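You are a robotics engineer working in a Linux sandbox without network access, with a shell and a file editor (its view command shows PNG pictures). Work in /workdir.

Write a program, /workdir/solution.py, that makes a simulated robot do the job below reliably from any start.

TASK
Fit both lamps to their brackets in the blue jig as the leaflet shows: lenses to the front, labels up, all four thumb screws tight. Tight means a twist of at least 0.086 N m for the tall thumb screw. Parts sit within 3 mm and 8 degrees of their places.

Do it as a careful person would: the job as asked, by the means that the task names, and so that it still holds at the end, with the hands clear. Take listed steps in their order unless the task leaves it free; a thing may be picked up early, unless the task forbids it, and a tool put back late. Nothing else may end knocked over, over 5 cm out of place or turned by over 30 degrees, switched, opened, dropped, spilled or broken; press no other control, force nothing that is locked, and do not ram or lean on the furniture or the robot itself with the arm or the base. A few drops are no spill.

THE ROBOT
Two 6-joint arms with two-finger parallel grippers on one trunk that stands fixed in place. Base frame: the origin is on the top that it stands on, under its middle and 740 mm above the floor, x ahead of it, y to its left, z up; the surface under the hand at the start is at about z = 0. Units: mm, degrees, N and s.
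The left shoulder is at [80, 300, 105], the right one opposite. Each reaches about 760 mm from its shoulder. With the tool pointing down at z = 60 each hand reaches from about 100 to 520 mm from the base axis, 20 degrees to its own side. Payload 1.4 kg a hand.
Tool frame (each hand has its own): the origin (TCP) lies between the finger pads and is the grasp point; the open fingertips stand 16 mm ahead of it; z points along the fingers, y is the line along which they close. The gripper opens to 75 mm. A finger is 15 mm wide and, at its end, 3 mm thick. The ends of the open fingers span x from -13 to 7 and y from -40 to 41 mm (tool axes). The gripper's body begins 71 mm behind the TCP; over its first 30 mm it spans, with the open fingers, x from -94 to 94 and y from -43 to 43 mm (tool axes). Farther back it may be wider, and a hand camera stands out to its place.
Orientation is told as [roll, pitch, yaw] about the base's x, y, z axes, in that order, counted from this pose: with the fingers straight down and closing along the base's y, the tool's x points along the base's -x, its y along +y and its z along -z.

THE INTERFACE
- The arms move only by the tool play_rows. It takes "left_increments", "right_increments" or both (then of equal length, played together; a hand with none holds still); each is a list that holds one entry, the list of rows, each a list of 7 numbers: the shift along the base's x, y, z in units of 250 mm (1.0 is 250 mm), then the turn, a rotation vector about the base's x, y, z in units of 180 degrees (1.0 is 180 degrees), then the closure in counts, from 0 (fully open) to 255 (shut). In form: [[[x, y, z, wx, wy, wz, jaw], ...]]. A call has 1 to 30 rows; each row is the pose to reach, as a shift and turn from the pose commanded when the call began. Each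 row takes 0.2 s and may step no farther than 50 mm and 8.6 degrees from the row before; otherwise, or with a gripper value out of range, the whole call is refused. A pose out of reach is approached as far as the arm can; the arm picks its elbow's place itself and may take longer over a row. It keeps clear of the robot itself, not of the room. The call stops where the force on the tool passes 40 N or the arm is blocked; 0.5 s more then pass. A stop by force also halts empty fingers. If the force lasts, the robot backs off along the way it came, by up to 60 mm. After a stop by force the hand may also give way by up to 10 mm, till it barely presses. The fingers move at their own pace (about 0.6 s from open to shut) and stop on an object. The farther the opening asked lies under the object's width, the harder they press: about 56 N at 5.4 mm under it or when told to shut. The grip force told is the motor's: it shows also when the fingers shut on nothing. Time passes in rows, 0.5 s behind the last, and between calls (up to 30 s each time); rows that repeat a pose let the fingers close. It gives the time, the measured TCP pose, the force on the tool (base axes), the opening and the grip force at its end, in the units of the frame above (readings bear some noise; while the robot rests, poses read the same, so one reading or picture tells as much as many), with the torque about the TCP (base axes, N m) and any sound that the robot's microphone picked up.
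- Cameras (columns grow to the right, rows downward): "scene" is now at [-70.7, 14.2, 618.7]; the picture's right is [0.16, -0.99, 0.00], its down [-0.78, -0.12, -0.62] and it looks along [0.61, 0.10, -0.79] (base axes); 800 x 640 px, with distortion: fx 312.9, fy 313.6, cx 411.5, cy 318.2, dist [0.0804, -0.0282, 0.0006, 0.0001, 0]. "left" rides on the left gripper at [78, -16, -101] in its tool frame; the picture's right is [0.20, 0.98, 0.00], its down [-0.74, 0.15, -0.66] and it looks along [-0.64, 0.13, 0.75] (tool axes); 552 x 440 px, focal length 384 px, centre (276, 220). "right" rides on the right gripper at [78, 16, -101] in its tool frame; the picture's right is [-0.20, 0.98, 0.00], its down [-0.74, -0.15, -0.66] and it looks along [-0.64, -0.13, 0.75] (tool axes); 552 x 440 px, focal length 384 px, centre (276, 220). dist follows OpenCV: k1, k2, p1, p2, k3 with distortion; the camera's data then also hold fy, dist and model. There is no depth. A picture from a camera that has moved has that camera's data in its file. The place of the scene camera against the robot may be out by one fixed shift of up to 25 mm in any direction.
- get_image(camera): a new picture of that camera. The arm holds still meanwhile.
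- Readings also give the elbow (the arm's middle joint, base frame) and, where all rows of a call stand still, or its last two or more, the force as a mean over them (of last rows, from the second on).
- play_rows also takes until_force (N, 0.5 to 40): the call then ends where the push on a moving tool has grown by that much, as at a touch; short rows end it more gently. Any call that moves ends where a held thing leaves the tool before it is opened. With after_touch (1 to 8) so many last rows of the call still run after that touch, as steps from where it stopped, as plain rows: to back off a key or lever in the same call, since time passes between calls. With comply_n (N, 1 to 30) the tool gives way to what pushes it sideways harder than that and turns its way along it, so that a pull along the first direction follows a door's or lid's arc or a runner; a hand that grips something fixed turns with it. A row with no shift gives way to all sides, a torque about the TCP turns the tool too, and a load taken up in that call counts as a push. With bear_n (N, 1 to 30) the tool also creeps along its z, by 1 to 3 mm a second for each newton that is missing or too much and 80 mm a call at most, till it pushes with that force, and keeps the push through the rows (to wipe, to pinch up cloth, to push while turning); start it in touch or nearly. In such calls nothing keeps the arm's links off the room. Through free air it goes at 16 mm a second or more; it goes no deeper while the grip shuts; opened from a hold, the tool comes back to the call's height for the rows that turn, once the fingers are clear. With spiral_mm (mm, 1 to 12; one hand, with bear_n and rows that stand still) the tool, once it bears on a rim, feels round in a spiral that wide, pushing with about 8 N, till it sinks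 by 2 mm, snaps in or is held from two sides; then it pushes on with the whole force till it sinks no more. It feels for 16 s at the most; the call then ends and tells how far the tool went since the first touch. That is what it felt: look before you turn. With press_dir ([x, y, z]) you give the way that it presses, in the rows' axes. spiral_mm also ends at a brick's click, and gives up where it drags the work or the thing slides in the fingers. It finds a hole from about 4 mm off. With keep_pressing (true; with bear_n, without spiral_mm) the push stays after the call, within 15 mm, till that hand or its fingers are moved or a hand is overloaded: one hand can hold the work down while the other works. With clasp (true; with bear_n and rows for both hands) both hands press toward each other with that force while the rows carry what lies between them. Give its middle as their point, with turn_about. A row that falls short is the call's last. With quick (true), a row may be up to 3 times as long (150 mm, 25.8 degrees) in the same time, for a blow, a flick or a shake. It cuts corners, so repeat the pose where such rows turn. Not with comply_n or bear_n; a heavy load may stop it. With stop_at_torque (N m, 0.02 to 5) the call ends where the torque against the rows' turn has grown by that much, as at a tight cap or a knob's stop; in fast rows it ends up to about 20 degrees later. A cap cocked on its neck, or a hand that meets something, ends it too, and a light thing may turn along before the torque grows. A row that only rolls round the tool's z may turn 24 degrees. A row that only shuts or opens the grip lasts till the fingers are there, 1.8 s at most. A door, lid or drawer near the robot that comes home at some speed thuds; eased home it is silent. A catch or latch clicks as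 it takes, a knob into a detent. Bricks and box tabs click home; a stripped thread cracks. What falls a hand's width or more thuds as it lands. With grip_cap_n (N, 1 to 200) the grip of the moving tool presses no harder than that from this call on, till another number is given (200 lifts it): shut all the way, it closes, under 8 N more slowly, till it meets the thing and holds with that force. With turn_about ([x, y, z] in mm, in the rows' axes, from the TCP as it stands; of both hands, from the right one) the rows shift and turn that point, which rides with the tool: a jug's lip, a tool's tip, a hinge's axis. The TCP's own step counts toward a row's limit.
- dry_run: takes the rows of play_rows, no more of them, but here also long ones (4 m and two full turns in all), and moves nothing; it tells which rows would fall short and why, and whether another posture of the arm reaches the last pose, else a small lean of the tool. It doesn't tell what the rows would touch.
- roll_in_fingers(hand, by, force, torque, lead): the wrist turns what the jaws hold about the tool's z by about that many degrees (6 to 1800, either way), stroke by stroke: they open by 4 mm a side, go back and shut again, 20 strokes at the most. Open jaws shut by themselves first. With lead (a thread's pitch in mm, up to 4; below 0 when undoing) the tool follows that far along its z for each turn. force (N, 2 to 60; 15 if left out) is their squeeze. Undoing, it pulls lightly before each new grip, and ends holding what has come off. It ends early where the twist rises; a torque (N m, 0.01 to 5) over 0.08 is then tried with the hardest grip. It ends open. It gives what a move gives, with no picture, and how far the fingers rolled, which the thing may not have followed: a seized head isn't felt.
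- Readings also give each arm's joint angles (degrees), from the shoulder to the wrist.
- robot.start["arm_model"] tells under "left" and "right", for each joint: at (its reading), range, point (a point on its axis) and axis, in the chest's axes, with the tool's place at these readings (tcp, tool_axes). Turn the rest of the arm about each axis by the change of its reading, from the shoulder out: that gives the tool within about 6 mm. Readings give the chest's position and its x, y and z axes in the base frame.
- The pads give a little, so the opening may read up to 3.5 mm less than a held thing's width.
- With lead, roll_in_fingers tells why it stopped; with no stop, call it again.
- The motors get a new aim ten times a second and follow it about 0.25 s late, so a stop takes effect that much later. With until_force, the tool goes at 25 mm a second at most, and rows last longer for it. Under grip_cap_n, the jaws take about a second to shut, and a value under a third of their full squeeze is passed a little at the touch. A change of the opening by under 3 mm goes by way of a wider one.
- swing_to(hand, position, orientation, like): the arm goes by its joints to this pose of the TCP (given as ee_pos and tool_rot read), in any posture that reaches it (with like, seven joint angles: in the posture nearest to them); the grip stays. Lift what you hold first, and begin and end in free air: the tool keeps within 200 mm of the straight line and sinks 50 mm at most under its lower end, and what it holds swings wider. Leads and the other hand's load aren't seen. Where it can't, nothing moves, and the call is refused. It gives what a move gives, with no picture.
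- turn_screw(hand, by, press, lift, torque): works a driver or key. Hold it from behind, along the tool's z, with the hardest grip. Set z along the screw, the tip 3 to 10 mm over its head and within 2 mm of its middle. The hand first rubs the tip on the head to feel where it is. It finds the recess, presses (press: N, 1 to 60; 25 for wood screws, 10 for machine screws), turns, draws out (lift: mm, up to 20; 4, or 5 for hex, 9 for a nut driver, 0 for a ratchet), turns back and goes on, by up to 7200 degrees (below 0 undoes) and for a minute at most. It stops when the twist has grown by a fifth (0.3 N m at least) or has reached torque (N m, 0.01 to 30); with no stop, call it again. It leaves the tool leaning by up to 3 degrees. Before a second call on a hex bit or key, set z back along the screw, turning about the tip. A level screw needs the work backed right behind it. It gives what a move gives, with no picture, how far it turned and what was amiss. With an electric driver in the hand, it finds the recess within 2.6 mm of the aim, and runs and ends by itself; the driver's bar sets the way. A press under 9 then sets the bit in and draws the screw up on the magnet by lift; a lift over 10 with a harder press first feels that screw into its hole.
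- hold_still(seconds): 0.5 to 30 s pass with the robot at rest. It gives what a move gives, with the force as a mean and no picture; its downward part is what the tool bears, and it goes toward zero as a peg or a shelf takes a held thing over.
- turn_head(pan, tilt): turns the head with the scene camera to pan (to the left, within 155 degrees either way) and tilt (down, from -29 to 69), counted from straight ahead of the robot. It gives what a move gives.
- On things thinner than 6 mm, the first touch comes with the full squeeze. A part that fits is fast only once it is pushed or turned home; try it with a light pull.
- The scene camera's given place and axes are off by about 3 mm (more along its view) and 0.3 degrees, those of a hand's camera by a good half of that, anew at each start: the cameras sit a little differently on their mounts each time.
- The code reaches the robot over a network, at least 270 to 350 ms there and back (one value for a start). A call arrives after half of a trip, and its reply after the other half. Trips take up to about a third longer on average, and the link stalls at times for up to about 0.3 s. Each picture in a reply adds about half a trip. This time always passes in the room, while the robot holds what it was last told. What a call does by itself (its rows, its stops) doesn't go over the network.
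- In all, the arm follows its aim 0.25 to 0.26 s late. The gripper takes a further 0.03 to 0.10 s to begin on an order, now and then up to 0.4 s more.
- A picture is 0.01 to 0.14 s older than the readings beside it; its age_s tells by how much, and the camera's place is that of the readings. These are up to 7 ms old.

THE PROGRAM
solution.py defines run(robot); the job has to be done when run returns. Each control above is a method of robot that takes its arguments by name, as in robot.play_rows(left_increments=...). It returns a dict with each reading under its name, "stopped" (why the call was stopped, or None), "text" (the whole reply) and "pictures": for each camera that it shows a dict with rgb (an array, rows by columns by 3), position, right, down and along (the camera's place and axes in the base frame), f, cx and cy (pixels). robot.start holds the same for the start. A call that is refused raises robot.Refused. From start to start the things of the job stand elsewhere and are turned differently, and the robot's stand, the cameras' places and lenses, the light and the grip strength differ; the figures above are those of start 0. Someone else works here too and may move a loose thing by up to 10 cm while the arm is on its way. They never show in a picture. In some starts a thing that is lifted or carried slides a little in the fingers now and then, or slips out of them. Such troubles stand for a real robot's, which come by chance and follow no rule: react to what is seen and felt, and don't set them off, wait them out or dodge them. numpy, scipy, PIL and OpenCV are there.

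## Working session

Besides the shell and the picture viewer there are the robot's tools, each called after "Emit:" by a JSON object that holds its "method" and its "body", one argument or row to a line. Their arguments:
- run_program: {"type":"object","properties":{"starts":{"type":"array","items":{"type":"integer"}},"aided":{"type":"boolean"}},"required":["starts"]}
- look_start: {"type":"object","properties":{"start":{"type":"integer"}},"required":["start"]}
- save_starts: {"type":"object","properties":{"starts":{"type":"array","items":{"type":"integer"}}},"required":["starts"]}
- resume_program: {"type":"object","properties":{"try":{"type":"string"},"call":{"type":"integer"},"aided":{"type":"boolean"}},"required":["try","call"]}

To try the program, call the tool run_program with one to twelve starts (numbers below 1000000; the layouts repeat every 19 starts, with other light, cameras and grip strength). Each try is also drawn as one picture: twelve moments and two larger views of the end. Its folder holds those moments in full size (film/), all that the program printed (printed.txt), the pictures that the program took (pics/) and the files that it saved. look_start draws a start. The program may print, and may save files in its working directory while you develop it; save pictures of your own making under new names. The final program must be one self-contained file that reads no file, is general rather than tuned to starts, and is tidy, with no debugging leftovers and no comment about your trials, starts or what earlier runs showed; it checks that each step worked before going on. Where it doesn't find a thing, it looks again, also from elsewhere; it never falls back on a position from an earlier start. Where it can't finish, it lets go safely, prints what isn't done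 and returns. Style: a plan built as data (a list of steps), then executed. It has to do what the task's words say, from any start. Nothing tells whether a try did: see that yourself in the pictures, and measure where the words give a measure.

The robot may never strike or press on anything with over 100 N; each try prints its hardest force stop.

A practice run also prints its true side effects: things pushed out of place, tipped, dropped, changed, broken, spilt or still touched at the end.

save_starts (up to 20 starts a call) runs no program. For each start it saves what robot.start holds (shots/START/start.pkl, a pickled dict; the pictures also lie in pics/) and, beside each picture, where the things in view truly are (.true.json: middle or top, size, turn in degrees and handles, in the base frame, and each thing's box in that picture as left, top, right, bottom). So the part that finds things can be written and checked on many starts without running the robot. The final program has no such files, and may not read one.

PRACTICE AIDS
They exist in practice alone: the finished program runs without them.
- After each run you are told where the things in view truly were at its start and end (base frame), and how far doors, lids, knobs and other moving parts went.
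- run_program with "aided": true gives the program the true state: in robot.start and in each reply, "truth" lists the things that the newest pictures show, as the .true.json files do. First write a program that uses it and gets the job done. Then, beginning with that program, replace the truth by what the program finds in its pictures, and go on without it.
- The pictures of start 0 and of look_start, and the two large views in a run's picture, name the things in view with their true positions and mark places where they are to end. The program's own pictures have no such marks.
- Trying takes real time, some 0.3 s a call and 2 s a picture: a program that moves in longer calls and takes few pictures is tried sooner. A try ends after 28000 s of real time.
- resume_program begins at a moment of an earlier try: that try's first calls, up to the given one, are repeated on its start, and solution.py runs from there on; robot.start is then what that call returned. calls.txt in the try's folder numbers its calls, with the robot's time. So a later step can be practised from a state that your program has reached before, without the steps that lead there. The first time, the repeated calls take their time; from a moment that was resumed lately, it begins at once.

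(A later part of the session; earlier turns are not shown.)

```bash
cd /workdir; cat src/h_carry.py; cat dev/hook.py dev/res.py dev/mk.sh dev/dv.py
```

```text
# ---------------------------------------------------------------- picking parts up and seating them

def pitched(tip, degrees):
    """A tool pose with the fingertips at a point, closing along y, and the hand leaning toward -x."""
    return shift(tip) @ turn(Y, -degrees) @ DOWN @ shift(-16 * Z)


def backed(pose, distance):
    return pose @ shift(-distance * Z)


def seat_of(shape, nest):
    return nest @ shift((AXIS_HEIGHT if shape is LAMP else 0) * Z)


def see_standing(cell, view, thing, mm):
    """Refine the pose of a thing that stands on the table; tells whether it is there."""
    doubts = ([mm, mm, 3], 0.3) if thing.shape is SCREW else ([mm, mm, 1.5], [0.5, 0.5, 1.5 * mm])
    fit = cell.sight(view, thing.shape, thing.pose, *doubts, but=thing)
    if fit.share > 0.7 and fit.support > (14 if thing.shape is SCREW else 40):
        thing.pose = fit.place
        return True
    return False


def seek(cell, view, thing):
    """Find a thing in a hand's picture, although it may have been moved; tells whether it is there."""
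    expected = thing.pose
    others = [other for other in cell.things if other is not thing and other.shape is thing.shape]
    found = spot_things(cell, view, lambda points: norm(points[:, :2] - expected[:2, 3], axis=1) < 150,
                        [thing.shape], 0.3)
    found = [seen for seen in found if all(norm(seen.pose[:2, 3] - other.pose[:2, 3]) > 25 for other in others)]
    for seen in sorted(found, key=lambda seen: norm(seen.pose[:2, 3] - expected[:2, 3])):
        thing.pose = seen.pose
        if see_standing(cell, view, thing, 5):
            return True
    thing.pose = expected
    return False


def grasp_options(thing, seat):
    """Ways to hold a bracket or a lamp with which it can be both picked up and seated."""
    turns_and_sides = product((0, 180), (1, -1)) if thing.shape is BRACKET else [(0, 0)]
    for (flip, side), pitch in product(turns_and_sides, range(-15, 50, 5)):
        if thing.shape is BRACKET:
            grasp = pitched((0, side * (EAR_FACE - EAR_THICKNESS / 2), AXIS_HEIGHT - 13), pitch)
        else:
            grasp = pitched((0, 0, 13 + 5.5 * np.sin(np.radians(pitch))), pitch)
        at_table, at_seat = thing.pose @ turn(Z, flip) @ grasp, seat @ grasp
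        yield -0.2 * abs(pitch - 15), [at_table, backed(at_table, 32), at_seat, shift(36 * Z) @ at_seat], (flip, grasp)


def holds(arm, shape):
    return abs(arm.opening - WIDTHS[shape]) < (4 if shape is not BRACKET else 2.5)


def close_on(cell, arm, thing, in_hand):
    """Shut the fingers on a thing, which then is the arm's load."""
    arm.open_to(0)
    if not holds(arm, thing.shape):
        raise Trouble("the fingers did not close on the part")
    cell.things.remove(thing)
    arm.load, thing.pose = thing, in_hand


def take(cell, arm, thing, grasp):
    """From a little way back, grasp a bracket or a lamp and lift it."""
    if thing.shape is BRACKET:
        arm.open_to(24)
    for _ in range(3):
        arm.settle(backed(thing.pose @ grasp, 26), tolerance=1.2, tries=2)
        arm.ease(shift(-Z) @ thing.pose @ grasp, pace=4)
        if norm((arm.pose - thing.pose @ grasp)[:3, 3]) < 3.5:
            break
        arm.ease(backed(thing.pose @ grasp, 32), pace=6)
        if not see_standing(cell, arm.look(), thing, 4):
            raise Trouble("the part is not where it was seen")
    else:
        raise Trouble("the fingers do not get around the part")
    slip = (inv(arm.pose) @ thing.pose - inv(grasp))[:3, 3] * [1, 0, 1]
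    close_on(cell, arm, thing, shift(slip) @ inv(grasp))
    arm.move(shift(45 * Z) @ arm.pose, pace=10)
    see_held(cell, arm, arm.look(), 3)


def pick_up(cell, arm, thing, seat):
    """Find a bracket or a lamp on the table from close by, and take it."""
    middle = thing.shape.corners.mean(0)
    for _ in range(4):
        flip, grasp = cell.choose(arm, grasp_options(thing, seat), but=thing)
        thing.pose = before = thing.pose @ turn(Z, flip)
        if not seek(cell, cell.look_at(arm, apply(thing.pose, middle), thing.pose @ grasp, 215), thing):
            raise Trouble("the part is not where it was seen")
        if thing.shape is BRACKET and thing.pose[:3, 0] @ before[:3, 0] < 0:
            thing.pose = thing.pose @ turn(Z, 180)
        if norm(gap(thing.pose, before) * [1, 1, 1, 1, 1, 2]) > 40:
            continue
        cell.travel(arm, arm.posture(backed(thing.pose @ grasp, 32), exact=False))
        arm.settle(backed(thing.pose @ grasp, 32), tolerance=2.5, tries=2)
        if see_standing(cell, arm.look(), thing, 3):
            return take(cell, arm, thing, grasp)
    raise Trouble("the part does not stay in one place")


def see_held(cell, arm, view, mm):
    """Refine the pose of a bracket or a lamp in the fingers, where it may have slid or swung."""
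    load, tool = arm.load, arm.pose

    def fit_from(slid, swung, mm):
        guess = tool @ shift(slid * Z) @ shift(10 * Z) @ turn(Y, swung) @ shift(-10 * Z) @ load.pose
        return cell.sight(view, load.shape, guess, [mm, 1, mm], [1.5, 1.5 * mm, 1.5], but=load, axes=tool)

    fit = fit_from(0, 0, mm)
    if fit.share < 0.8:
        fits = [fit_from(slid, swung, 3) for slid, swung in ((4, 0), (9, 0), (2, 9), (2, -9))]
        fit = max([fit] + fits, key=lambda each: each.share + 0.03 * (each is fit))
    if fit.share < 0.62 or not holds(arm, load.shape):
        raise Trouble("the part is no longer in the fingers as it was")
    load.pose = inv(tool) @ fit.place


def see_nest(cell, arm, view, number):
    """Where a nest is as this arm reckons its own place, by the picture if that shows enough of it."""
    fit = cell.sight(view, NEST, cell.nest(number), 2.5, 0.6)
    if fit.share > 0.7 and fit.support > 60:
        arm.nests[number] = fit.place
    return cell.nest(number, arm)


def lower_into(cell, arm, number, x):
    """Set the load down in a nest, coming from x and along its rear wall; tells whether it went all the way in."""
    load = arm.load
    high, low, to_wall = (54, 40, 0.5) if load.shape is LAMP else (40, 22, 2.5)

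    def tool_for(x, z):
        return seat_of(load.shape, cell.nest(number, arm)) @ shift(x, 0, z) @ inv(load.pose)

    cell.travel(arm, arm.posture(tool_for(x, high), exact=False))
    see_held(cell, arm, arm.look(), 1.5)
    arm.settle(tool_for(x, low), tolerance=1.5, tries=2)
    view = arm.look()
    see_held(cell, arm, view, 1.0)
    see_nest(cell, arm, view, number)
    arm.settle(tool_for(x, low - 4), tolerance=1.0)
    arm.ease(tool_for(x, 10), tool_for(to_wall, 6), tool_for(0.5, -1.5), pace=2.5, push=-4 * Z)
    miss = gap(arm.pose @ load.pose, tool_for(0, 0) @ load.pose)
    if miss[2] < 2.2 and norm(miss[:2]) < 4:
        arm.play(arm.shaken(arm.joints))
        return True
    arm.ease(tool_for(x, low), pace=4)
    return False


def seat_part(cell, shape, number):
    """Put a bracket into a nest, or a lamp into the bracket there."""
    arm = cell.left
    if not arm.load:
        if not cell.loose(shape):
            raise Trouble("no such part is in sight")
        thing = max(cell.loose(shape), key=lambda thing: min(norm(thing.pose[:2, 3] - arm.chain.points[0, :2]), 230)
                    - 0.1 * norm(thing.pose[:2, 3] - cell.jig[:2, 3]))
        pick_up(cell, arm, thing, seat_of(shape, cell.nest(number, arm)))
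    for x in (0, -1.5, 1.5):
        thing, grasp = arm.load, inv(arm.load.pose)
        if not lower_into(cell, arm, number, x):
            continue
        arm.open_to(75 if shape is LAMP else 16)
        arm.load, thing.pose = None, seat_of(shape, cell.nest(number, arm))
        cell.things.append(thing)
        arm.ease(backed(arm.pose, 20), pace=5)
        arm.move(backed(arm.pose, 20))
        arm.open_to(75)
        view = cell.look_at(arm, apply(cell.nest(number), 25 * Z), arm.pose, 205)
        seat = seat_of(shape, see_nest(cell, arm, view, number))
        fit = cell.sight(view, shape, seat, 1.5, 2, but=thing)
        miss = gap(fit.place, seat)
        if fit.share < 0.55:
            raise Trouble("the part does not show in its nest")
        if norm(miss[:3]) < 4.5 and norm(miss[3:]) < 8:
            thing.pose, thing.fitted = seat, True
            return
        thing.pose = fit.place
        take(cell, arm, thing, grasp)
    raise Trouble("the part does not go into its nest")



# ======== dev hooks
import pickle as _pk, os as _os, time as _time, traceback as _tb
np.set_printoptions(precision=2,suppress=True,linewidth=200)
_N={'call':0,'pic':0,'t':0}; _VIEWS=[]
NAME={id(JIG):'JIG',id(NEST):'NEST',id(BRACKET):'BRACKET',id(LAMP):'LAMP',id(SCREW):'SCREW'}
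class Spy:
    def __init__(s,r): _N['robot']=s; s.r=r; s.start=r.start; s.Refused=r.Refused; s.verbose=False
    def __getattr__(s,n):
        f=getattr(s.r,n)
        def g(**k):
            o=f(**k); _N['call']+=1
            if 't' in o: _N['t']=o['t']
            if o.get('pictures') and o.get('truth'): _N['truth']=o['truth']
            if o.get('stopped'): tell(f"STOPPED {n}: {o['stopped']}")
            extra={a:b for a,b in o.items() if not a.startswith(('left_','right_','chest','head','right joints','left joints')) and a not in('stops so far','stopped','text','t','pictures','taken','truth')}
            if extra: say('  NOTE',n,extra)
            return o
        return g
_LOG=open('log.txt','w')
def say(*a): print(f"[{_N['call']} {_N['t']:.0f}s]",*a,flush=True,file=_LOG)
def tell(*a): say(*a); print(f"[{_N['call']} {_N['t']:.0f}s]",*a,flush=True)
_vi=View.__init__
def _vinit(s,p):
    _vi(s,p); s.no=_N['call']; s.items=[]; _VIEWS.append(s)
    while len(_VIEWS)>1: _flush(_VIEWS.pop(0))
View.__init__=_vinit
def _flush(v):
    _os.makedirs('dbg',exist_ok=True)
    d={k:x for k,x in v.__dict__.items() if k not in('smooth','blueness','brightness','rgb','blocked')}
    d['png']=cv2.imencode('.jpg',v.rgb[...,::-1],[1,96,cv2.IMWRITE_JPEG_SAMPLING_FACTOR,cv2.IMWRITE_JPEG_SAMPLING_FACTOR_444])[1]; d['blocked']=np.packbits(v.blocked)
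    _pk.dump(d,open(f'dbg/{v.no:04d}.pkl','wb'))
_fi=Fit.__init__
def _finit(s,view,shape,guess,doubt,reach=8.0,others=()):
    _fi(s,view,shape,guess,doubt,reach,others)
    view.items.append(dict(name=NAME.get(id(shape),'?'),pose=s.pose,guess=guess,share=s.share,support=s.support,doubt=doubt,reach=reach,others=[(NAME.get(id(a)),b) for a,b in others]))
Fit.__init__=_finit
_sight=Cell.sight
def _s(s,view,shape,pose,*a,**k):
    f=_sight(s,view,shape,pose,*a,**k); say('  sight',NAME.get(id(shape)),f'share {f.share:.2f} n {f.support:.0f} at',f.place[:3,3],'moved',gap(f.place,pose)); return f
Cell.sight=_s
_settle=Arm.settle
def _st(s,goal,*a,**k):
    c=_N['call']; m=_settle(s,goal,*a,**k); say('  settle',s.hand,f"{_N['call']-c} calls",gap(s.pose,goal),'bias',s.bias); return m
Arm.settle=_st
_play=Arm.play
def _pl(s,path,*a,**k):
    try: _play(s,path,*a,**k)
    finally: say('    play',s.hand[0],len(path),'at',s.pose[:3,3],'q-cmd',s.joints-path[-1]+s.bias,'open',s.opening,s.reply[s.hand+'_gripper_force'],'F',s.reply[s.hand+'_wrist_force'])
Arm.play=_pl
_ease=Arm.ease
def _ea(s,*g,**k):
    o=_ease(s,*g,**k); say('  ease',s.hand,gap(s.pose,g[-1]),k.get('push','')); return o
Arm.ease=_ea
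_look=Arm.look
def _lk(s):
    v=_look(s); v.hand=s.hand; v.tool=s.pose; v.mount=s.mount; v.opening=s.opening; return v
Arm.look=_lk
def things(cell):
    for t in cell.things: say('   ',NAME[id(t.shape)],t.pose[:3,3],f'head {heading(t.pose):.0f} lean {lean(t.pose):.0f}',t.fitted,round(getattr(t,'score',0),2))
class _P(_pk.Pickler):
    def persistent_id(s,o):
        if isinstance(o,Spy): return 'robot'
        if isinstance(o,Shape): return NAME[id(o)]
        if isinstance(o,type) and o.__name__ in('Cell','Arm','Chain','Thing'): return o.__name__
def checkpoint(cell,tag=''):
    _os.makedirs('ck',exist_ok=True)
    for a in cell.arms.values(): a.reply={k:v for k,v in a.reply.items() if k!='pictures'}
    def enc(o):
        if isinstance(o,(Cell,Arm,Chain,Thing)):
            if id(o) not in memo: memo[id(o)]=d={'__cls':type(o).__name__}; d.update({k:enc(v) for k,v in o.__dict__.items()})
            return memo[id(o)]
        if isinstance(o,Spy): return ('__ref','robot')
        if isinstance(o,Shape): return ('__ref',NAME[id(o)])
        if isinstance(o,list): return [enc(v) for v in o]
        if isinstance(o,dict): return {k:enc(v) for k,v in o.items()}
        return o
    memo={}; _pk.dump(enc(cell),open(f"ck/{_N['call']:04d}.pkl",'wb')); say('checkpoint',tag)
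def restore(path,robot):
    memo={}; G=globals()
    def dec(o):
        if isinstance(o,dict) and '__cls' in o:
            if id(o) not in memo:
                memo[id(o)]=n=object.__new__(G[o['__cls']]); n.__dict__.update({k:dec(v) for k,v in o.items() if k!='__cls'})
            return memo[id(o)]
        if isinstance(o,tuple) and len(o)==2 and isinstance(o[0],str) and o[0]=='__ref': return robot if o[1]=='robot' else G[o[1]]
        if isinstance(o,list): return [dec(v) for v in o]
        if isinstance(o,dict): return {k:dec(v) for k,v in o.items()}
        return o
    _N['call']=int(_os.path.basename(path)[:4])
    return dec(_pk.load(open(path,'rb')))
_run=run
def run(robot):
    try: main(Spy(robot))
    except Exception: tell(_tb.format_exc()[-700:])
    finally:
        for v in _VIEWS: _flush(v)

def truth(robot,tag='',near=(300,20),cam='right'):
    o=robot.get_image(camera=cam); T=o.get('truth') or []
    if isinstance(T,dict): T=T.get('things',T)
    say('      TRUE',tag,[(t['name'].split()[-1],t['centre'],t['yaw'],t['tilt'],{k:v for k,v in t.items() if k not in('name','centre','yaw','tilt','size','box','foot_top_z')}) for t in T if abs(t['centre'][0]-near[0])<50 and abs(t['centre'][1]-near[1])<90])
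    return o

_AIDED=[None]
def near_truth(cam,at,r=75,names=('screw','bracket','lamp')):
    "aided only: the true things near a point"
    robot=_N['robot']
    if 'truth' not in robot.start and not _AIDED[0]: return ''
    T=robot.get_image(camera=cam).get('truth') or []
    return [(t['name'].split()[-1],[int(c) for c in t['centre']],t['yaw'],t['tilt']) for t in T if t['name'].split()[-1] in names and norm(np.array(t['centre'][:2])-at[:2])<r]
def _wrap(name,after):
    G=globals(); f=G[name]
    def g(*a,**k):
        say('>',name)
        o=f(*a,**k); after(o,*a,**k); return o
    G[name]=g
_wrap('lower_into',lambda o,cell,arm,n,x:say('LOWERED',o,x,gap(arm.pose@arm.load.pose,seat_of(arm.load.shape,cell.nest(n,arm))),near_truth(arm.hand,cell.nest(n)[:3,3])))
_wrap('take',lambda o,cell,arm,th,g:say('TAKEN',gap(th.pose,inv(g)),arm.opening))
_wrap('pick_screw',lambda o,cell,arm,th:say('PICKED',th.pose[:3,3],arm.opening,arm.reply[arm.hand+'_gripper_force'],(arm.pose@th.pose)[:3,3],near_truth(arm.hand,arm.pose[:3,3],25)))
_wrap('stand_screw',lambda o,cell,arm:say('STOOD',cell.things[-1].pose[:3,3],near_truth(arm.hand,arm.pose[:3,3],40)))
_wrap('grip_lamp',lambda o,cell,arm,n:say('GRIPPED',arm.pose[:3,3]-cell.nest(n)[:3,3],arm.opening,arm.reply[arm.hand+'_wrist_force'],near_truth(arm.hand,cell.nest(n)[:3,3])))
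_wrap('press_lamp',lambda o,cell,arm,n:say('HELD',arm.pose[:3,3]-cell.nest(n)[:3,3],arm.reply[arm.hand+'_wrist_force']))
_wrap('survey',lambda o,cell,*a:things(cell))
_fd=Arm.feel_down
def _fdn(s,goal,tip):
    o=_fd(s,goal,tip); say('  FELT',(o-goal)[2,3].round(1)); return o
Arm.feel_down=_fdn
_stt=Screwing.start_thread
def _sth(s,aside):
    o=_stt(s,aside); say('THREAD',o,aside,s.place(),near_truth(s.arm.hand,s.cell.nest(s.number)[:3,3])); return o
Screwing.start_thread=_sth
_sk=Screwing.stroke
def _stk(s,out,grip,gauge):
    try: _sk(s,out,grip,gauge)
    finally:
        h=s.cell.other(s.arm); h.heed(s.arm.reply)
        say('STROKE',f'out {out:.1f}',s.place(),f'spin {heading(inv(s.seat)@s.arm.pose@s.in_hand):.0f}',f'twist {s.twist():.3f}' if gauge else '',s.arm.opening,s.arm.reply[s.arm.hand+'_gripper_force'],'helper',h.pose[:3,3]-s.cell.nest(s.number)[:3,3],near_truth(s.arm.hand,s.cell.nest(s.number)[:3,3]) if gauge or _N['call']%4==0 else '')
Screwing.stroke=_stk
_print=print
def play_plan(cell,first=0,last=99):
    for k,entry in enumerate(PLAN):
        if first<=k<=last:
            say('=====',k,entry[0]); 
            if not carry_out(cell,*entry): tell('GAVE UP',k); return
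            checkpoint(cell,f'after step {k}')
    tell('DONE')
def print(*a,**k):
    if 'file' not in k and not k: say('PRINT',*a)
    _print(*a,**k)
def resume(robot,*paths):
    "the checkpoint that matches robot.start"
    def d(p):
        c=restore('/workdir/runs/'+p,robot); t=max(a.reply['t'] for a in c.arms.values())
        return abs(t-robot.start['t'])+0.01*norm(np.array(c.left.reply['left_ee_pos'])-robot.start['left_ee_pos'])
    p=min(paths,key=d); cell=restore('/workdir/runs/'+p,robot); say('resumed',p); _AIDED[0]=True
    for a in cell.arms.values():
        if not hasattr(a,'hull'): a.hull=np.vstack([dotted(box(-94, 14, -48, 48, -101, -66), 25), dotted(box(14, 60, -15, 15, -115, -85), 25),apply(a.mount, dotted(box(-16, 16, -16, 16, -24, 2), 20))])
    return cell
def main(robot):
    cell=resume(robot,'025_start0/ck/0154.pkl','025_start2/ck/0146.pkl'); play_plan(cell,6)
#!/bin/bash
# usage: mk.sh experiment.py
cd /workdir; cat src/[a-z]_*.py dev/hook.py dev/$1 > solution.py; python -c "import ast;ast.parse(open('solution.py').read())" && wc -l solution.py
# dv.py RUN [numbers] [cols] [scale]: draw the debug views
from lib import *
import os
SH=dict(JIG=JIG,NEST=NEST,BRACKET=BRACKET,LAMP=LAMP,SCREW=SCREW)
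def load(run,no):
    d=pickle.load(open(f'/workdir/runs/{run}/dbg/{no:04d}.pkl','rb')); v=object.__new__(View)
    rgb=cv2.imdecode(d.pop('png'),1)[...,::-1].copy()
    View.__init__(v,dict(rgb=rgb,position=d['pose'][:3,3],right=d['pose'][:3,0],down=d['pose'][:3,1],along=d['pose'][:3,2],f=d['focal'][0],fy=d['focal'][1],cx=d['centre'][0],cy=d['centre'][1]))
    b=np.unpackbits(d.pop('blocked'))[:rgb.shape[0]*rgb.shape[1]].reshape(rgb.shape[:2])>0
    v.__dict__.update(d); v.blocked=b; return v
def nums(run): return sorted(int(f[:4]) for f in os.listdir(f'/workdir/runs/{run}/dbg'))
def show(v,s=1,crop=None):
    last={}
    for it in v.items:
        if it['name'] in SH: last[(it['name'],tuple((it['pose'][:3,3]/25).round()))]=it
    x0,y0,x1,y1=crop or (0,0,*v.rgb.shape[1::-1])
    im=cv2.resize((255*(v.rgb[y0:y1,x0:x1]/255.)**.6).astype(np.uint8),None,fx=s,fy=s,interpolation=cv2.INTER_CUBIC if s>=1 else cv2.INTER_AREA)
    for j,it in enumerate(last.values()):
        E=Edges(v,SH[it['name']],it['pose'],2,[(SH[a],b) for a,b in it['others'] if a in SH]); col=[(255,0,0),(255,255,0),(255,0,255),(0,255,255)][j%4]
        for u in (E.pixels-[x0,y0]+.5)*s-.5: cv2.circle(im,(int(round(u[0])),int(round(u[1]))),1 if s>1.5 else 0,col,-1)
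        cv2.putText(im,f"{it['name']} {it['share']:.2f}",(4,32+14*j),0,.4,col,1)
    return im
if __name__=='__main__':
    run=sys.argv[1]; N=nums(run); print(N)
    if len(sys.argv)>2: N=eval(sys.argv[2])
    crop=eval(sys.argv[5]) if len(sys.argv)>5 else None
    mont([show(load(run,n),float(sys.argv[4]) if len(sys.argv)>4 else 1,crop) for n in N],cols=int(sys.argv[3]) if len(sys.argv)>3 else 3,gamma=1,labels=N)
```

```bash
cd /workdir; grep -n -A32 "> pick_screw" runs/027_start2/log.txt | sed -n 30,140p | cut -c1-230
```

```text
33-[168 453s]     play r 10 at [182.1   20.61  88.43] q-cmd [ 0.03  1.17  1.19 -1.02  0.06 -0.18] open 38.4 0.1 F [0.8, -0.6, -1.6]
34-[169 453s] STOOD [184.25  20.27  12.5 ] [('screw', [188, 13, 9], -150.0, 0)]
35-[171 466s]     play r 30 at [ 259.55 -585.75  189.17] q-cmd [ 0.14  0.29  0.08  0.34  0.28 -0.78] open 38.4 0.0 F [1.3, -1.0, -0.8]
36:[171 466s] > pick_screw
37-[173 475s]     play l 31 at [183.09  18.36  83.51] q-cmd [ 0.27 -0.41  0.01  0.16  0.6  -0.24] open 75.0 0.1 F [0.0, 0.6, 0.6]
38-[174 475s]   sight SCREW share 0.98 n 33 at [183.04  16.53  15.26] moved [-4.89  3.63  2.76  0.    0.   -0.  ]
39-[175 477s]     play l 1 at [183.19  18.46  83.51] q-cmd [ 0.26 -0.42  0.04  0.14  0.6  -0.26] open 38.0 0.1 F [-0.8, -1.0, 0.8]
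40-[176 480s]     play l 14 at [181.78  14.72  42.93] q-cmd [ 0.13  0.33  0.01 -0.09  0.37  0.09] open 38.0 0.1 F [-0.4, 0.9, -1.3]
41-[176 480s]   settle left 1 calls [ 0.14 -0.42 -1.24  0.35 -0.45 -0.2 ] bias [-0.02 -0.28 -0.03 -0.03  0.05 -0.06]
42-[177 480s]   sight SCREW share 0.98 n 59 at [182.07  15.86  17.45] moved [-0.97 -0.68  2.18 -0.03 -0.    0.  ]
43-[178 484s]     play l 13 at [181.27  13.98  26.79] q-cmd [-0.   -0.34 -0.08  0.14  0.23  0.05] open 38.0 0.1 F [0.4, 1.4, 0.3]
44-[178 484s]   ease left [ 0.6  -0.47  2.44 -0.27 -0.26 -0.03] 
45-[178 484s]   FELT -2.6
46-[179 487s]     play l 10 at [180.1   15.34  26.13] q-cmd [ 0.13  0.2   0.28 -0.12  0.11  0.05] open 38.0 0.0 F [0.4, -2.8, -0.9]
47-[180 490s]     play l 9 at [180.38  14.06  27.2 ] q-cmd [ 0.07  0.06  0.05 -0.11  0.04 -0.04] open 38.0 0.1 F [0.1, -0.9, -0.7]
48-[180 490s]   settle left 2 calls [-0.29 -0.4  -0.59  0.11 -0.12 -0.14] bias [-0.14 -0.49 -0.07 -0.02 -0.09 -0.12]
49-[181 491s]     play l 1 at [180.29  13.95  27.31] q-cmd [ 0.06  0.07 -0.03  0.    0.04  0.01] open 19.2 49.6 F [-0.1, -1.4, -0.3]
50-[182 494s]     play l 11 at [180.49  13.87  37.21] q-cmd [-0.04  0.35  0.05 -0.29 -0.05  0.02] open 19.2 49.5 F [-0.3, -0.7, -0.7]
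51-[182 494s]   ease left [ 0.2  -0.08 -2.1   0.13  0.    0.05] 
52-[183 496s]     play l 3 at [181.29  12.72  65.18] q-cmd [-0.1   0.95  0.62 -0.84  0.   -0.08] open 19.2 49.2 F [-0.2, -0.9, -2.3]
53-[184 496s]   sight SCREW share 0.88 n 26 at [183.15  14.99  53.39] moved [ 0.4   0.91  1.11  0.   -0.   -0.  ]
54-[185 496s] PICKED [-3.94 -0.35 12.63] 19.2 49.2 [182.56  15.71  52.43] [('screw', [187, 13, 47], -150.0, 0)]
55-[186 503s]     play l 24 at [435.68  24.1  119.29] q-cmd [-0.05 -0.67 -0.69  0.87  1.15 -0.5 ] open 19.2 49.9 F [0.6, -0.6, 0.3]
56-[186 503s] > press_lamp
57-[187 505s]     play r 1 at [ 259.18 -586.06  190.05] q-cmd [ 0.01  0.16  0.06  0.3   0.19 -0.7 ] open 0.0 38.1 F [1.0, -0.5, 1.3]
58-[188 510s]     play r 24 at [426.38 -93.63 192.3 ] q-cmd [-0.13 -0.47  0.47 -0.48  0.63  0.78] open 0.0 38.2 F [-2.3, -0.4, -1.3]
59-[189 515s]     play r 13 at [426.46 -92.56 163.09] q-cmd [-0.22  0.09  0.08 -0.07  0.    0.2 ] open 0.0 38.7 F [-1.4, 0.3, -1.2]
60-[189 515s]   settle right 1 calls [ 0.64 -1.3  -0.7  -0.08  0.04 -0.29] bias [ 0.   -0.14 -0.14 -0.08 -0.19  0.  ]
61-[190 521s]     play r 15 at [425.52 -91.4  154.48] q-cmd [-0.19 -3.4  -2.69 -3.29 -5.83  0.1 ] open 0.0 39.1 F [1.0, -0.2, 12.8]
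62-[190 521s]   ease right [-0.29 -0.13  0.69  0.4   0.33 -0.12] [ -0.  -0. -12.]
63-[190 521s] HELD [ -6.32 -13.09  92.22] [1.0, -0.2, 12.8]
64-[191 526s]     play l 14 at [432.55  -7.91 112.02] q-cmd [-0.15  0.    0.33 -0.18  0.04  0.16] open 19.2 50.2 F [0.9, 0.2, -0.1]
65-[191 526s]   settle left 1 calls [ 0.01  1.03 -0.78  0.02 -0.03  0.19] bias [-0.1  -0.43 -0.23  0.12 -0.12 -0.16]
66-[192 526s]   sight NEST share 0.87 n 114 at [430.24 -78.77  61.06] moved [-1.61 -0.46 -1.19 -0.41 -0.03  0.01]
67-[193 530s]     play l 10 at [431.33 -11.61 111.27] q-cmd [-0.11 -0.09 -0.03 -0.01  0.09  0.4 ] open 19.2 50.0 F [0.5, -0.1, -0.5]
68-[194 533s]     play l 9 at [430.69 -11.62 109.89] q-cmd [-0.11  0.14 -0.19  0.42 -0.13 -0.09] open 19.2 49.7 F [-0.5, 1.0, -0.8]
```

```bash
cd /workdir; grep -n -A40 "> press_lamp" runs/027_start2/log.txt | sed -n 1,75p | cut -c1-260; echo; grep -A26 "HELD" runs/025_start0/log.txt | head -40 | cut -c1-260
```

```text
56:[186 503s] > press_lamp
57-[187 505s]     play r 1 at [ 259.18 -586.06  190.05] q-cmd [ 0.01  0.16  0.06  0.3   0.19 -0.7 ] open 0.0 38.1 F [1.0, -0.5, 1.3]
58-[188 510s]     play r 24 at [426.38 -93.63 192.3 ] q-cmd [-0.13 -0.47  0.47 -0.48  0.63  0.78] open 0.0 38.2 F [-2.3, -0.4, -1.3]
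59-[189 515s]     play r 13 at [426.46 -92.56 163.09] q-cmd [-0.22  0.09  0.08 -0.07  0.    0.2 ] open 0.0 38.7 F [-1.4, 0.3, -1.2]
60-[189 515s]   settle right 1 calls [ 0.64 -1.3  -0.7  -0.08  0.04 -0.29] bias [ 0.   -0.14 -0.14 -0.08 -0.19  0.  ]
61-[190 521s]     play r 15 at [425.52 -91.4  154.48] q-cmd [-0.19 -3.4  -2.69 -3.29 -5.83  0.1 ] open 0.0 39.1 F [1.0, -0.2, 12.8]
62-[190 521s]   ease right [-0.29 -0.13  0.69  0.4   0.33 -0.12] [ -0.  -0. -12.]
63-[190 521s] HELD [ -6.32 -13.09  92.22] [1.0, -0.2, 12.8]
64-[191 526s]     play l 14 at [432.55  -7.91 112.02] q-cmd [-0.15  0.    0.33 -0.18  0.04  0.16] open 19.2 50.2 F [0.9, 0.2, -0.1]
65-[191 526s]   settle left 1 calls [ 0.01  1.03 -0.78  0.02 -0.03  0.19] bias [-0.1  -0.43 -0.23  0.12 -0.12 -0.16]
66-[192 526s]   sight NEST share 0.87 n 114 at [430.24 -78.77  61.06] moved [-1.61 -0.46 -1.19 -0.41 -0.03  0.01]
67-[193 530s]     play l 10 at [431.33 -11.61 111.27] q-cmd [-0.11 -0.09 -0.03 -0.01  0.09  0.4 ] open 19.2 50.0 F [0.5, -0.1, -0.5]
68-[194 533s]     play l 9 at [430.69 -11.62 109.89] q-cmd [-0.11  0.14 -0.19  0.42 -0.13 -0.09] open 19.2 49.7 F [-0.5, 1.0, -0.8]
69-[194 533s]   settle left 2 calls [-0.05  0.4   0.38  0.01  0.01 -0.08] bias [-0.06 -0.32 -0.21  0.09 -0.14 -0.23]
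70-[195 539s]     play l 15 at [430.97 -19.98 111.41] q-cmd [-0.14 -0.36  0.17  0.17  0.17 -0.09] open 19.2 49.9 F [-2.0, 0.4, -1.2]
71-[195 539s]   ease left [ 0.28  1.54  1.83  0.01 -0.25  0.17] 
72-[196 544s]     play l 11 at [429.33 -20.43 109.5 ] q-cmd [ 0.02 -0.22  0.21  0.29  0.36 -0.16] open 19.2 50.4 F [-1.1, 0.6, 0.2]
73-[196 544s]   ease left [-0.35  1.08  0.04  0.26 -0.15  0.16] 
74-[197 547s]     play l 9 at [431.43 -10.24 112.15] q-cmd [-0.11  0.03 -0.42  0.29 -0.1  -0.15] open 19.2 49.9 F [1.7, -1.2, -0.9]
75-[197 547s]   ease left [ 1.69 -0.22  2.77 -0.17 -0.33 -0.06] 
76-[198 547s] THREAD False (0, 0) [ 2.81  1.69 12.76] [('bracket', [435, -80, 90], -90.0, 0), ('lamp', [441, -80, 108], -90.0, 90), ('screw', [437, -24, 110], 178.0, 91)]
77-[199 554s]     play l 22 at [430.17  -7.6  108.32] q-cmd [-0.13 -0.1   0.5  -0.16  0.13  0.1 ] open 19.2 49.6 F [-2.4, 0.4, -1.7]
78-[199 554s]   settle left 1 calls [-0.59  1.42 -1.17  0.11 -0.04  0.2 ] bias [-0.03 -0.22 -0.45  0.22 -0.2  -0.24]
79-[200 554s]   sight NEST share 0.86 n 117 at [431.   -78.21  60.77] moved [-0.85  0.1  -1.48 -0.54 -0.01  0.32]
80-[201 558s]     play l 10 at [430.11 -11.32 109.68] q-cmd [-0.06  0.17 -0.03  0.34 -0.29 -0.1 ] open 19.2 49.4 F [1.2, 0.6, -1.3]
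81-[202 562s]     play l 9 at [431.43 -11.52 109.87] q-cmd [-0.04  0.13  0.08 -0.15 -0.03 -0.  ] open 19.2 50.5 F [-0.5, 0.2, -0.7]
82-[202 562s]   settle left 2 calls [ 0.27 -0.18 -0.2  -0.07 -0.23 -0.04] bias [-0.03 -0.21 -0.54  0.28 -0.11 -0.14]
83-[203 568s]     play l 15 at [432.76 -19.56 112.5 ] q-cmd [-0.1  -0.04 -0.64  0.94  0.52  0.05] open 19.2 49.9 F [1.2, 0.1, -0.4]
84-[203 568s]   ease left [1.61 1.28 2.34 0.37 0.   0.43] 
85-[204 572s]     play l 11 at [430.54 -19.63 111.48] q-cmd [-0.03 -0.19 -0.29  0.9   0.4  -0.02] open 19.2 50.3 F [-1.6, 1.6, -0.7]
86-[204 572s]   ease left [0.4  1.21 1.45 0.32 0.08 0.32] 
87-[205 576s]     play l 9 at [431.65 -10.11 113.03] q-cmd [ 0.09 -0.09 -0.36  0.17  0.37  0.08] open 19.2 49.9 F [1.1, -0.5, 0.4]
88-[205 576s]   ease left [ 1.51 -0.77  3.1  -0.06 -0.41  0.21] 
89-[206 576s] THREAD False (1, 0) [ 4.12  1.58 12.2 ] [('bracket', [435, -80, 90], -90.0, 0), ('lamp', [441, -80, 108], -90.0, 90), ('screw', [436, -25, 111], 179.0, 91)]
90-[207 582s]     play l 22 at [431.77  -7.81 108.2 ] q-cmd [-0.14  0.38 -0.34  0.5  -0.02 -0.01] open 19.2 50.3 F [-1.2, -0.4, -1.8]
91-[207 582s]   settle left 1 calls [ 0.62  0.54 -0.84  0.15  0.19  0.06] bias [ 0.01 -0.3  -0.43  0.14 -0.12 -0.11]
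92-[208 582s]   sight NEST share 0.86 n 122 at [429.29 -79.1   61.05] moved [-2.56 -0.79 -1.2  -0.3  -0.04 -0.12]
93-[209 587s]     play l 10 at [431.6  -13.12 109.88] q-cmd [-0.08  0.36 -0.61  0.32 -0.07  0.05] open 19.2 49.8 F [3.2, -1.8, 0.4]
94-[210 590s]     play l 9 at [429.69 -11.8  108.4 ] q-cmd [-0.13 -0.01  0.22 -0.07 -0.12  0.06] open 19.2 50.1 F [-1.0, -0.1, -1.1]
95-[210 590s]   settle left 2 calls [-0.24  0.64 -0.03 -0.1  -0.07  0.02] bias [ 0.05 -0.32 -0.34  0.18 -0.07 -0.1 ]
96-[211 597s]     play l 17 at [430.34 -20.74 111.03] q-cmd [-0.04 -0.24 -0.37  0.87  0.43 -0.16] open 19.2 49.7 F [-0.8, -0.1, -0.9]
--
163:[250 732s] > press_lamp
164-[251 734s]     play r 1 at [ 261.38 -584.88  191.83] q-cmd [ 0.03  0.19 -0.35  0.55 -0.61 -0.68] open 0.0 36.6 F [-0.8, 0.0, -0.7]
165-[252 740s]     play r 24 at [425.25 -93.72 190.71] q-cmd [-0.05 -0.79  1.25 -0.91  0.74  0.88] open 0.0 35.8 F [-5.3, 0.0, -4.0]
166-[253 744s]     play r 13 at [424.96 -91.96 161.6 ] q-cmd [-0.16  0.21  0.22  0.12 -0.23  0.13] open 0.0 37.2 F [2.0, 1.3, 0.4]
167-[254 747s]     play r 9 at [425.48 -90.99 162.64] q-cmd [ 0.    0.29 -0.13  0.19 -0.07  0.14] open 0.0 36.5 F [-0.4, -0.4, -0.2]
168-[254 747s]   settle right 2 calls [-0.33  0.27 -1.15 -0.1   0.27 -0.  ] bias [ 0.02 -0.24 -0.27 -0.12 -0.14 -0.05]
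169-[255 754s]     play r 15 at [426.71 -91.03 154.47] q-cmd [-0.02 -3.26 -2.98 -3.32 -5.35  0.07] open 0.0 36.6 F [-0.6, 0.4, 10.8]
170-[255 754s]   ease right [ 0.9   0.23  0.69  0.03 -0.02 -0.06] [ -0.  -0. -12.]
171-[255 754s] HELD [ -5.14 -12.73  92.22] [-0.6, 0.4, 10.8]
172-[256 758s]     play l 14 at [429.42  -9.46 108.03] q-cmd [-0.06  0.23  0.02  0.33 -0.13 -0.08] open 19.2 50.0 F [-1.1, 1.0, -1.0]
173-[256 758s]   settle left 1 calls [-0.93  0.34 -1.37  0.09  0.23 -0.13] bias [-0.03 -0.25 -0.53  0.26 -0.14 -0.14]
174-[257 758s]   sight NEST share 0.76 n 104 at [429.72 -79.29  60.96] moved [-2.13 -0.98 -1.29 -0.48 -0.06  0.18]
175-[258 762s]     play l 10 at [431.79 -10.8  111.38] q-cmd [-0.29  0.01 -0.38  0.58  0.01 -0.18] open 19.2 49.5 F [-1.4, 0.1, -1.0]
176-[259 766s]     play l 9 at [430.58 -13.19 109.47] q-cmd [-0.    0.31 -0.34  0.27 -0.09  0.08] open 19.2 50.1 F [-0.2, 0.1, -0.6]
177-[260 769s]     play l 9 at [430.8  -12.11 110.57] q-cmd [-0.15  0.01 -0.05  0.07 -0.17 -0.04] open 19.2 49.9 F [0.2, 0.2, -0.4]
178-[260 769s]   settle left 3 calls [ 0.42  0.37  1.29 -0.18 -0.22 -0.04] bias [ 0.08 -0.2  -0.33  0.07 -0.08 -0.  ]
179-[261 776s]     play l 17 at [431.25 -21.05 110.59] q-cmd [-0.07 -0.12 -0.1   0.28  0.3  -0.17] open 19.2 50.1 F [-0.8, 0.5, -0.7]
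180-[261 776s]   ease left [ 0.89  0.92  1.23  0.15 -0.29  0.14] 
181-[262 781s]     play l 11 at [429.19 -21.25 110.24] q-cmd [ 0.01 -0.17 -0.02  0.41  0.29  0.12] open 19.2 50.1 F [-0.2, -0.7, -0.5]
182-[262 781s]   ease left [-0.15  0.72  0.86  0.16  0.08  0.24] 
183-[263 784s]     play l 9 at [429.07 -11.62 111.01] q-cmd [ 0.2  -0.17  0.03 -0.06  0.25  0.08] open 19.2 49.9 F [-0.9, 0.3, 0.0]
184-[263 784s]   ease left [-0.3  -1.14  1.73 -0.06 -0.31  0.  ] 
185-[264 784s] THREAD False (0, 0) [ 1.74 -0.28 11.84] [('bracket', [435, -80, 90], -89.0, 0), ('lamp', [441, -80, 108], -90.0, 90), ('screw', [434, -26, 109], 178.0, 91)]
186-[265 791s]     play l 22 at [430.66  -9.69 108.4 ] q-cmd [-0.05  0.27 -0.03 -0.04 -0.05  0.1 ] open 19.2 49.3 F [-1.8, 0.2, -0.9]
187-[265 791s]   settle left 1 calls [ 0.27 -0.22 -0.86 -0.02  0.01  0.  ] bias [ 0.08 -0.24 -0.35  0.15 -0.07 -0.02]
188-[266 791s]   sight NEST share 0.75 n 108 at [429.44 -77.79  61.15] moved [-2.41  0.51 -1.1  -0.82  0.17 -1.03]
189-[267 795s]     play l 10 at [430.09 -10.96 107.85] q-cmd [ 0.04  0.26  0.18  0.16 -0.1   0.01] open 19.2 50.4 F [0.5, 0.1, -1.5]
190-[268 799s]     play l 9 at [432.85 -10.59 112.23] q-cmd [-0.1  -0.01 -0.27  0.16  0.08 -0.04] open 19.2 50.1 F [-1.7, -0.2, 0.3]
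191-[269 802s]     play l 9 at [431.64 -11.08 110.93] q-cmd [-0.    0.06 -0.09  0.08  0.02  0.22] open 19.2 50.0 F [0.9, -0.2, -0.2]
192-[269 802s]   settle left 3 calls [-0.07 -0.36  0.85 -0.03 -0.05  0.06] bias [ 0.04 -0.18 -0.38  0.17 -0.11 -0.01]
193-[270 808s]     play l 15 at [432.29 -20.03 111.45] q-cmd [ 0.03 -0.03 -0.29  0.38  0.4  -0.13] open 19.2 49.9 F [-1.9, 0.1, -1.1]
194-[270 808s]   ease left [ 0.81  0.18  1.24  0.22 -0.28  0.1 ] 
195-[271 813s]     play l 11 at [430.59 -19.28 112.27] q-cmd [-0.04 -0.36  0.13  0.12  0.27  0.15] open 19.2 50.1 F [-1.6, 1.0, -0.7]

[176 452s] HELD [ -5.94 -15.29  89.3 ] [0.4, 0.1, 11.3]
[177 456s]     play l 14 at [429.61  92.05 111.81] q-cmd [-0.17 -0.02  0.01  0.09 -0.12  0.13] open 19.5 56.3 F [1.3, 0.2, 0.2]
[177 456s]   settle left 1 calls [ 0.02  0.62  0.87 -0.11 -0.07  0.09] bias [-0.07 -0.32 -0.36  0.11 -0.17 -0.  ]
[178 456s]   sight NEST share 0.86 n 111 at [427.45  20.94  61.63] moved [-1.57 -1.6  -0.2  -0.7   0.25 -0.78]
[179 461s]     play l 10 at [428.22  88.09 110.97] q-cmd [-0.13  0.06 -0.26  0.18 -0.13  0.29] open 19.5 56.1 F [0.7, -0.8, 0.1]
[180 464s]     play l 9 at [427.37  87.91 109.59] q-cmd [-0.08  0.19 -0.2   0.35 -0.16  0.11] open 19.5 55.9 F [2.1, -0.1, 0.5]
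[180 464s]   settle left 2 calls [-0.21 -0.04  0.36 -0.08  0.16 -0.03] bias [-0.02 -0.29 -0.24  0.02 -0.08 -0.1 ]
[181 470s]     play l 15 at [427.06  81.   110.72] q-cmd [-0.34 -0.3   0.02  0.63  0.   -0.15] open 19.5 56.2 F [-1.9, 0.3, -0.3]
[181 470s]   ease left [-0.44  2.55  1.38  0.04  0.12  0.23] 
[182 474s]     play l 11 at [426.51  80.9  110.89] q-cmd [-0.35 -0.39 -0.11  0.87 -0.07 -0.08] open 19.5 56.0 F [-1.8, 0.2, 1.6]
[182 474s]   ease left [-0.21  2.45  1.89  0.03  0.15  0.22] 
[183 478s]     play l 9 at [427.78  85.86 111.1 ] q-cmd [ 0.37  0.16 -0.25 -0.45  0.04  0.37] open 19.5 55.5 F [-0.4, -2.1, -1.7]
[183 478s]   ease left [ 0.99 -3.09  2.23 -0.28 -0.35 -0.21] 
[184 478s] THREAD False (0, 0) [2.27 0.97 8.88] [('bracket', [435, 22, 92], 90.0, 3), ('lamp', [441, 22, 108], -90.0, 90), ('screw', [435, 64, 108], 0.0, 90)]
[185 485s]     play l 22 at [428.48  91.78 109.32] q-cmd [-0.21  0.29 -0.33  0.44 -0.08 -0.22] open 19.5 56.1 F [0.2, -0.3, -1.2]
[185 485s]   settle left 1 calls [ 0.87  0.83  0.13  0.03 -0.07 -0.01] bias [ 0.04 -0.35 -0.14 -0.09 -0.06  0.01]
[186 485s]   sight NEST share 0.86 n 111 at [427.97  22.23  61.56] moved [-1.05 -0.31 -0.27 -0.49  0.16 -0.85]
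[187 489s]     play l 10 at [427.14  89.73 109.8 ] q-cmd [-0.12 -0.19  0.3  -0.06 -0.01  0.34] open 19.5 56.2 F [-0.5, 0.2, -0.2]
[188 492s]     play l 9 at [428.88  89.52 109.62] q-cmd [-0.17  0.4  -0.52  0.69 -0.13 -0.31] open 19.5 56.0 F [1.8, -0.4, 0.5]
[189 496s]     play l 9 at [427.95  88.54 109.5 ] q-cmd [ 0.05  0.04  0.08 -0.16  0.08  0.31] open 19.5 56.1 F [1.5, 0.7, 0.6]
[189 496s]   settle left 3 calls [-0.15 -0.51  0.08  0.01 -0.07  0.06] bias [ 0.06 -0.26 -0.19 -0.1  -0.07 -0.03]
[190 502s]     play l 15 at [427.2   82.1  111.05] q-cmd [-0.38 -0.21 -0.13  0.89 -0.17  0.02] open 19.5 56.4 F [1.6, 0.9, 0.3]
[190 502s]   ease left [-0.81  2.55  1.55 -0.07  0.49  0.26] 
[191 506s]     play l 11 at [426.41  81.39 110.69] q-cmd [-0.26 -0.49  0.35  0.08 -0.11  0.16] open 19.5 56.1 F [-2.5, 1.0, -0.5]
[191 506s]   ease left [-0.81  1.83  1.54 -0.19 -0.03  0.21] 
[192 510s]     play l 9 at [427.92  84.96 111.19] q-cmd [ 0.67  0.12  0.21 -1.51  0.12  0.48] open 19.5 56.2 F [-0.2, -2.3, -0.5]
[192 510s]   ease left [ 0.61 -5.1   2.13 -0.44 -0.88 -0.41] 
```

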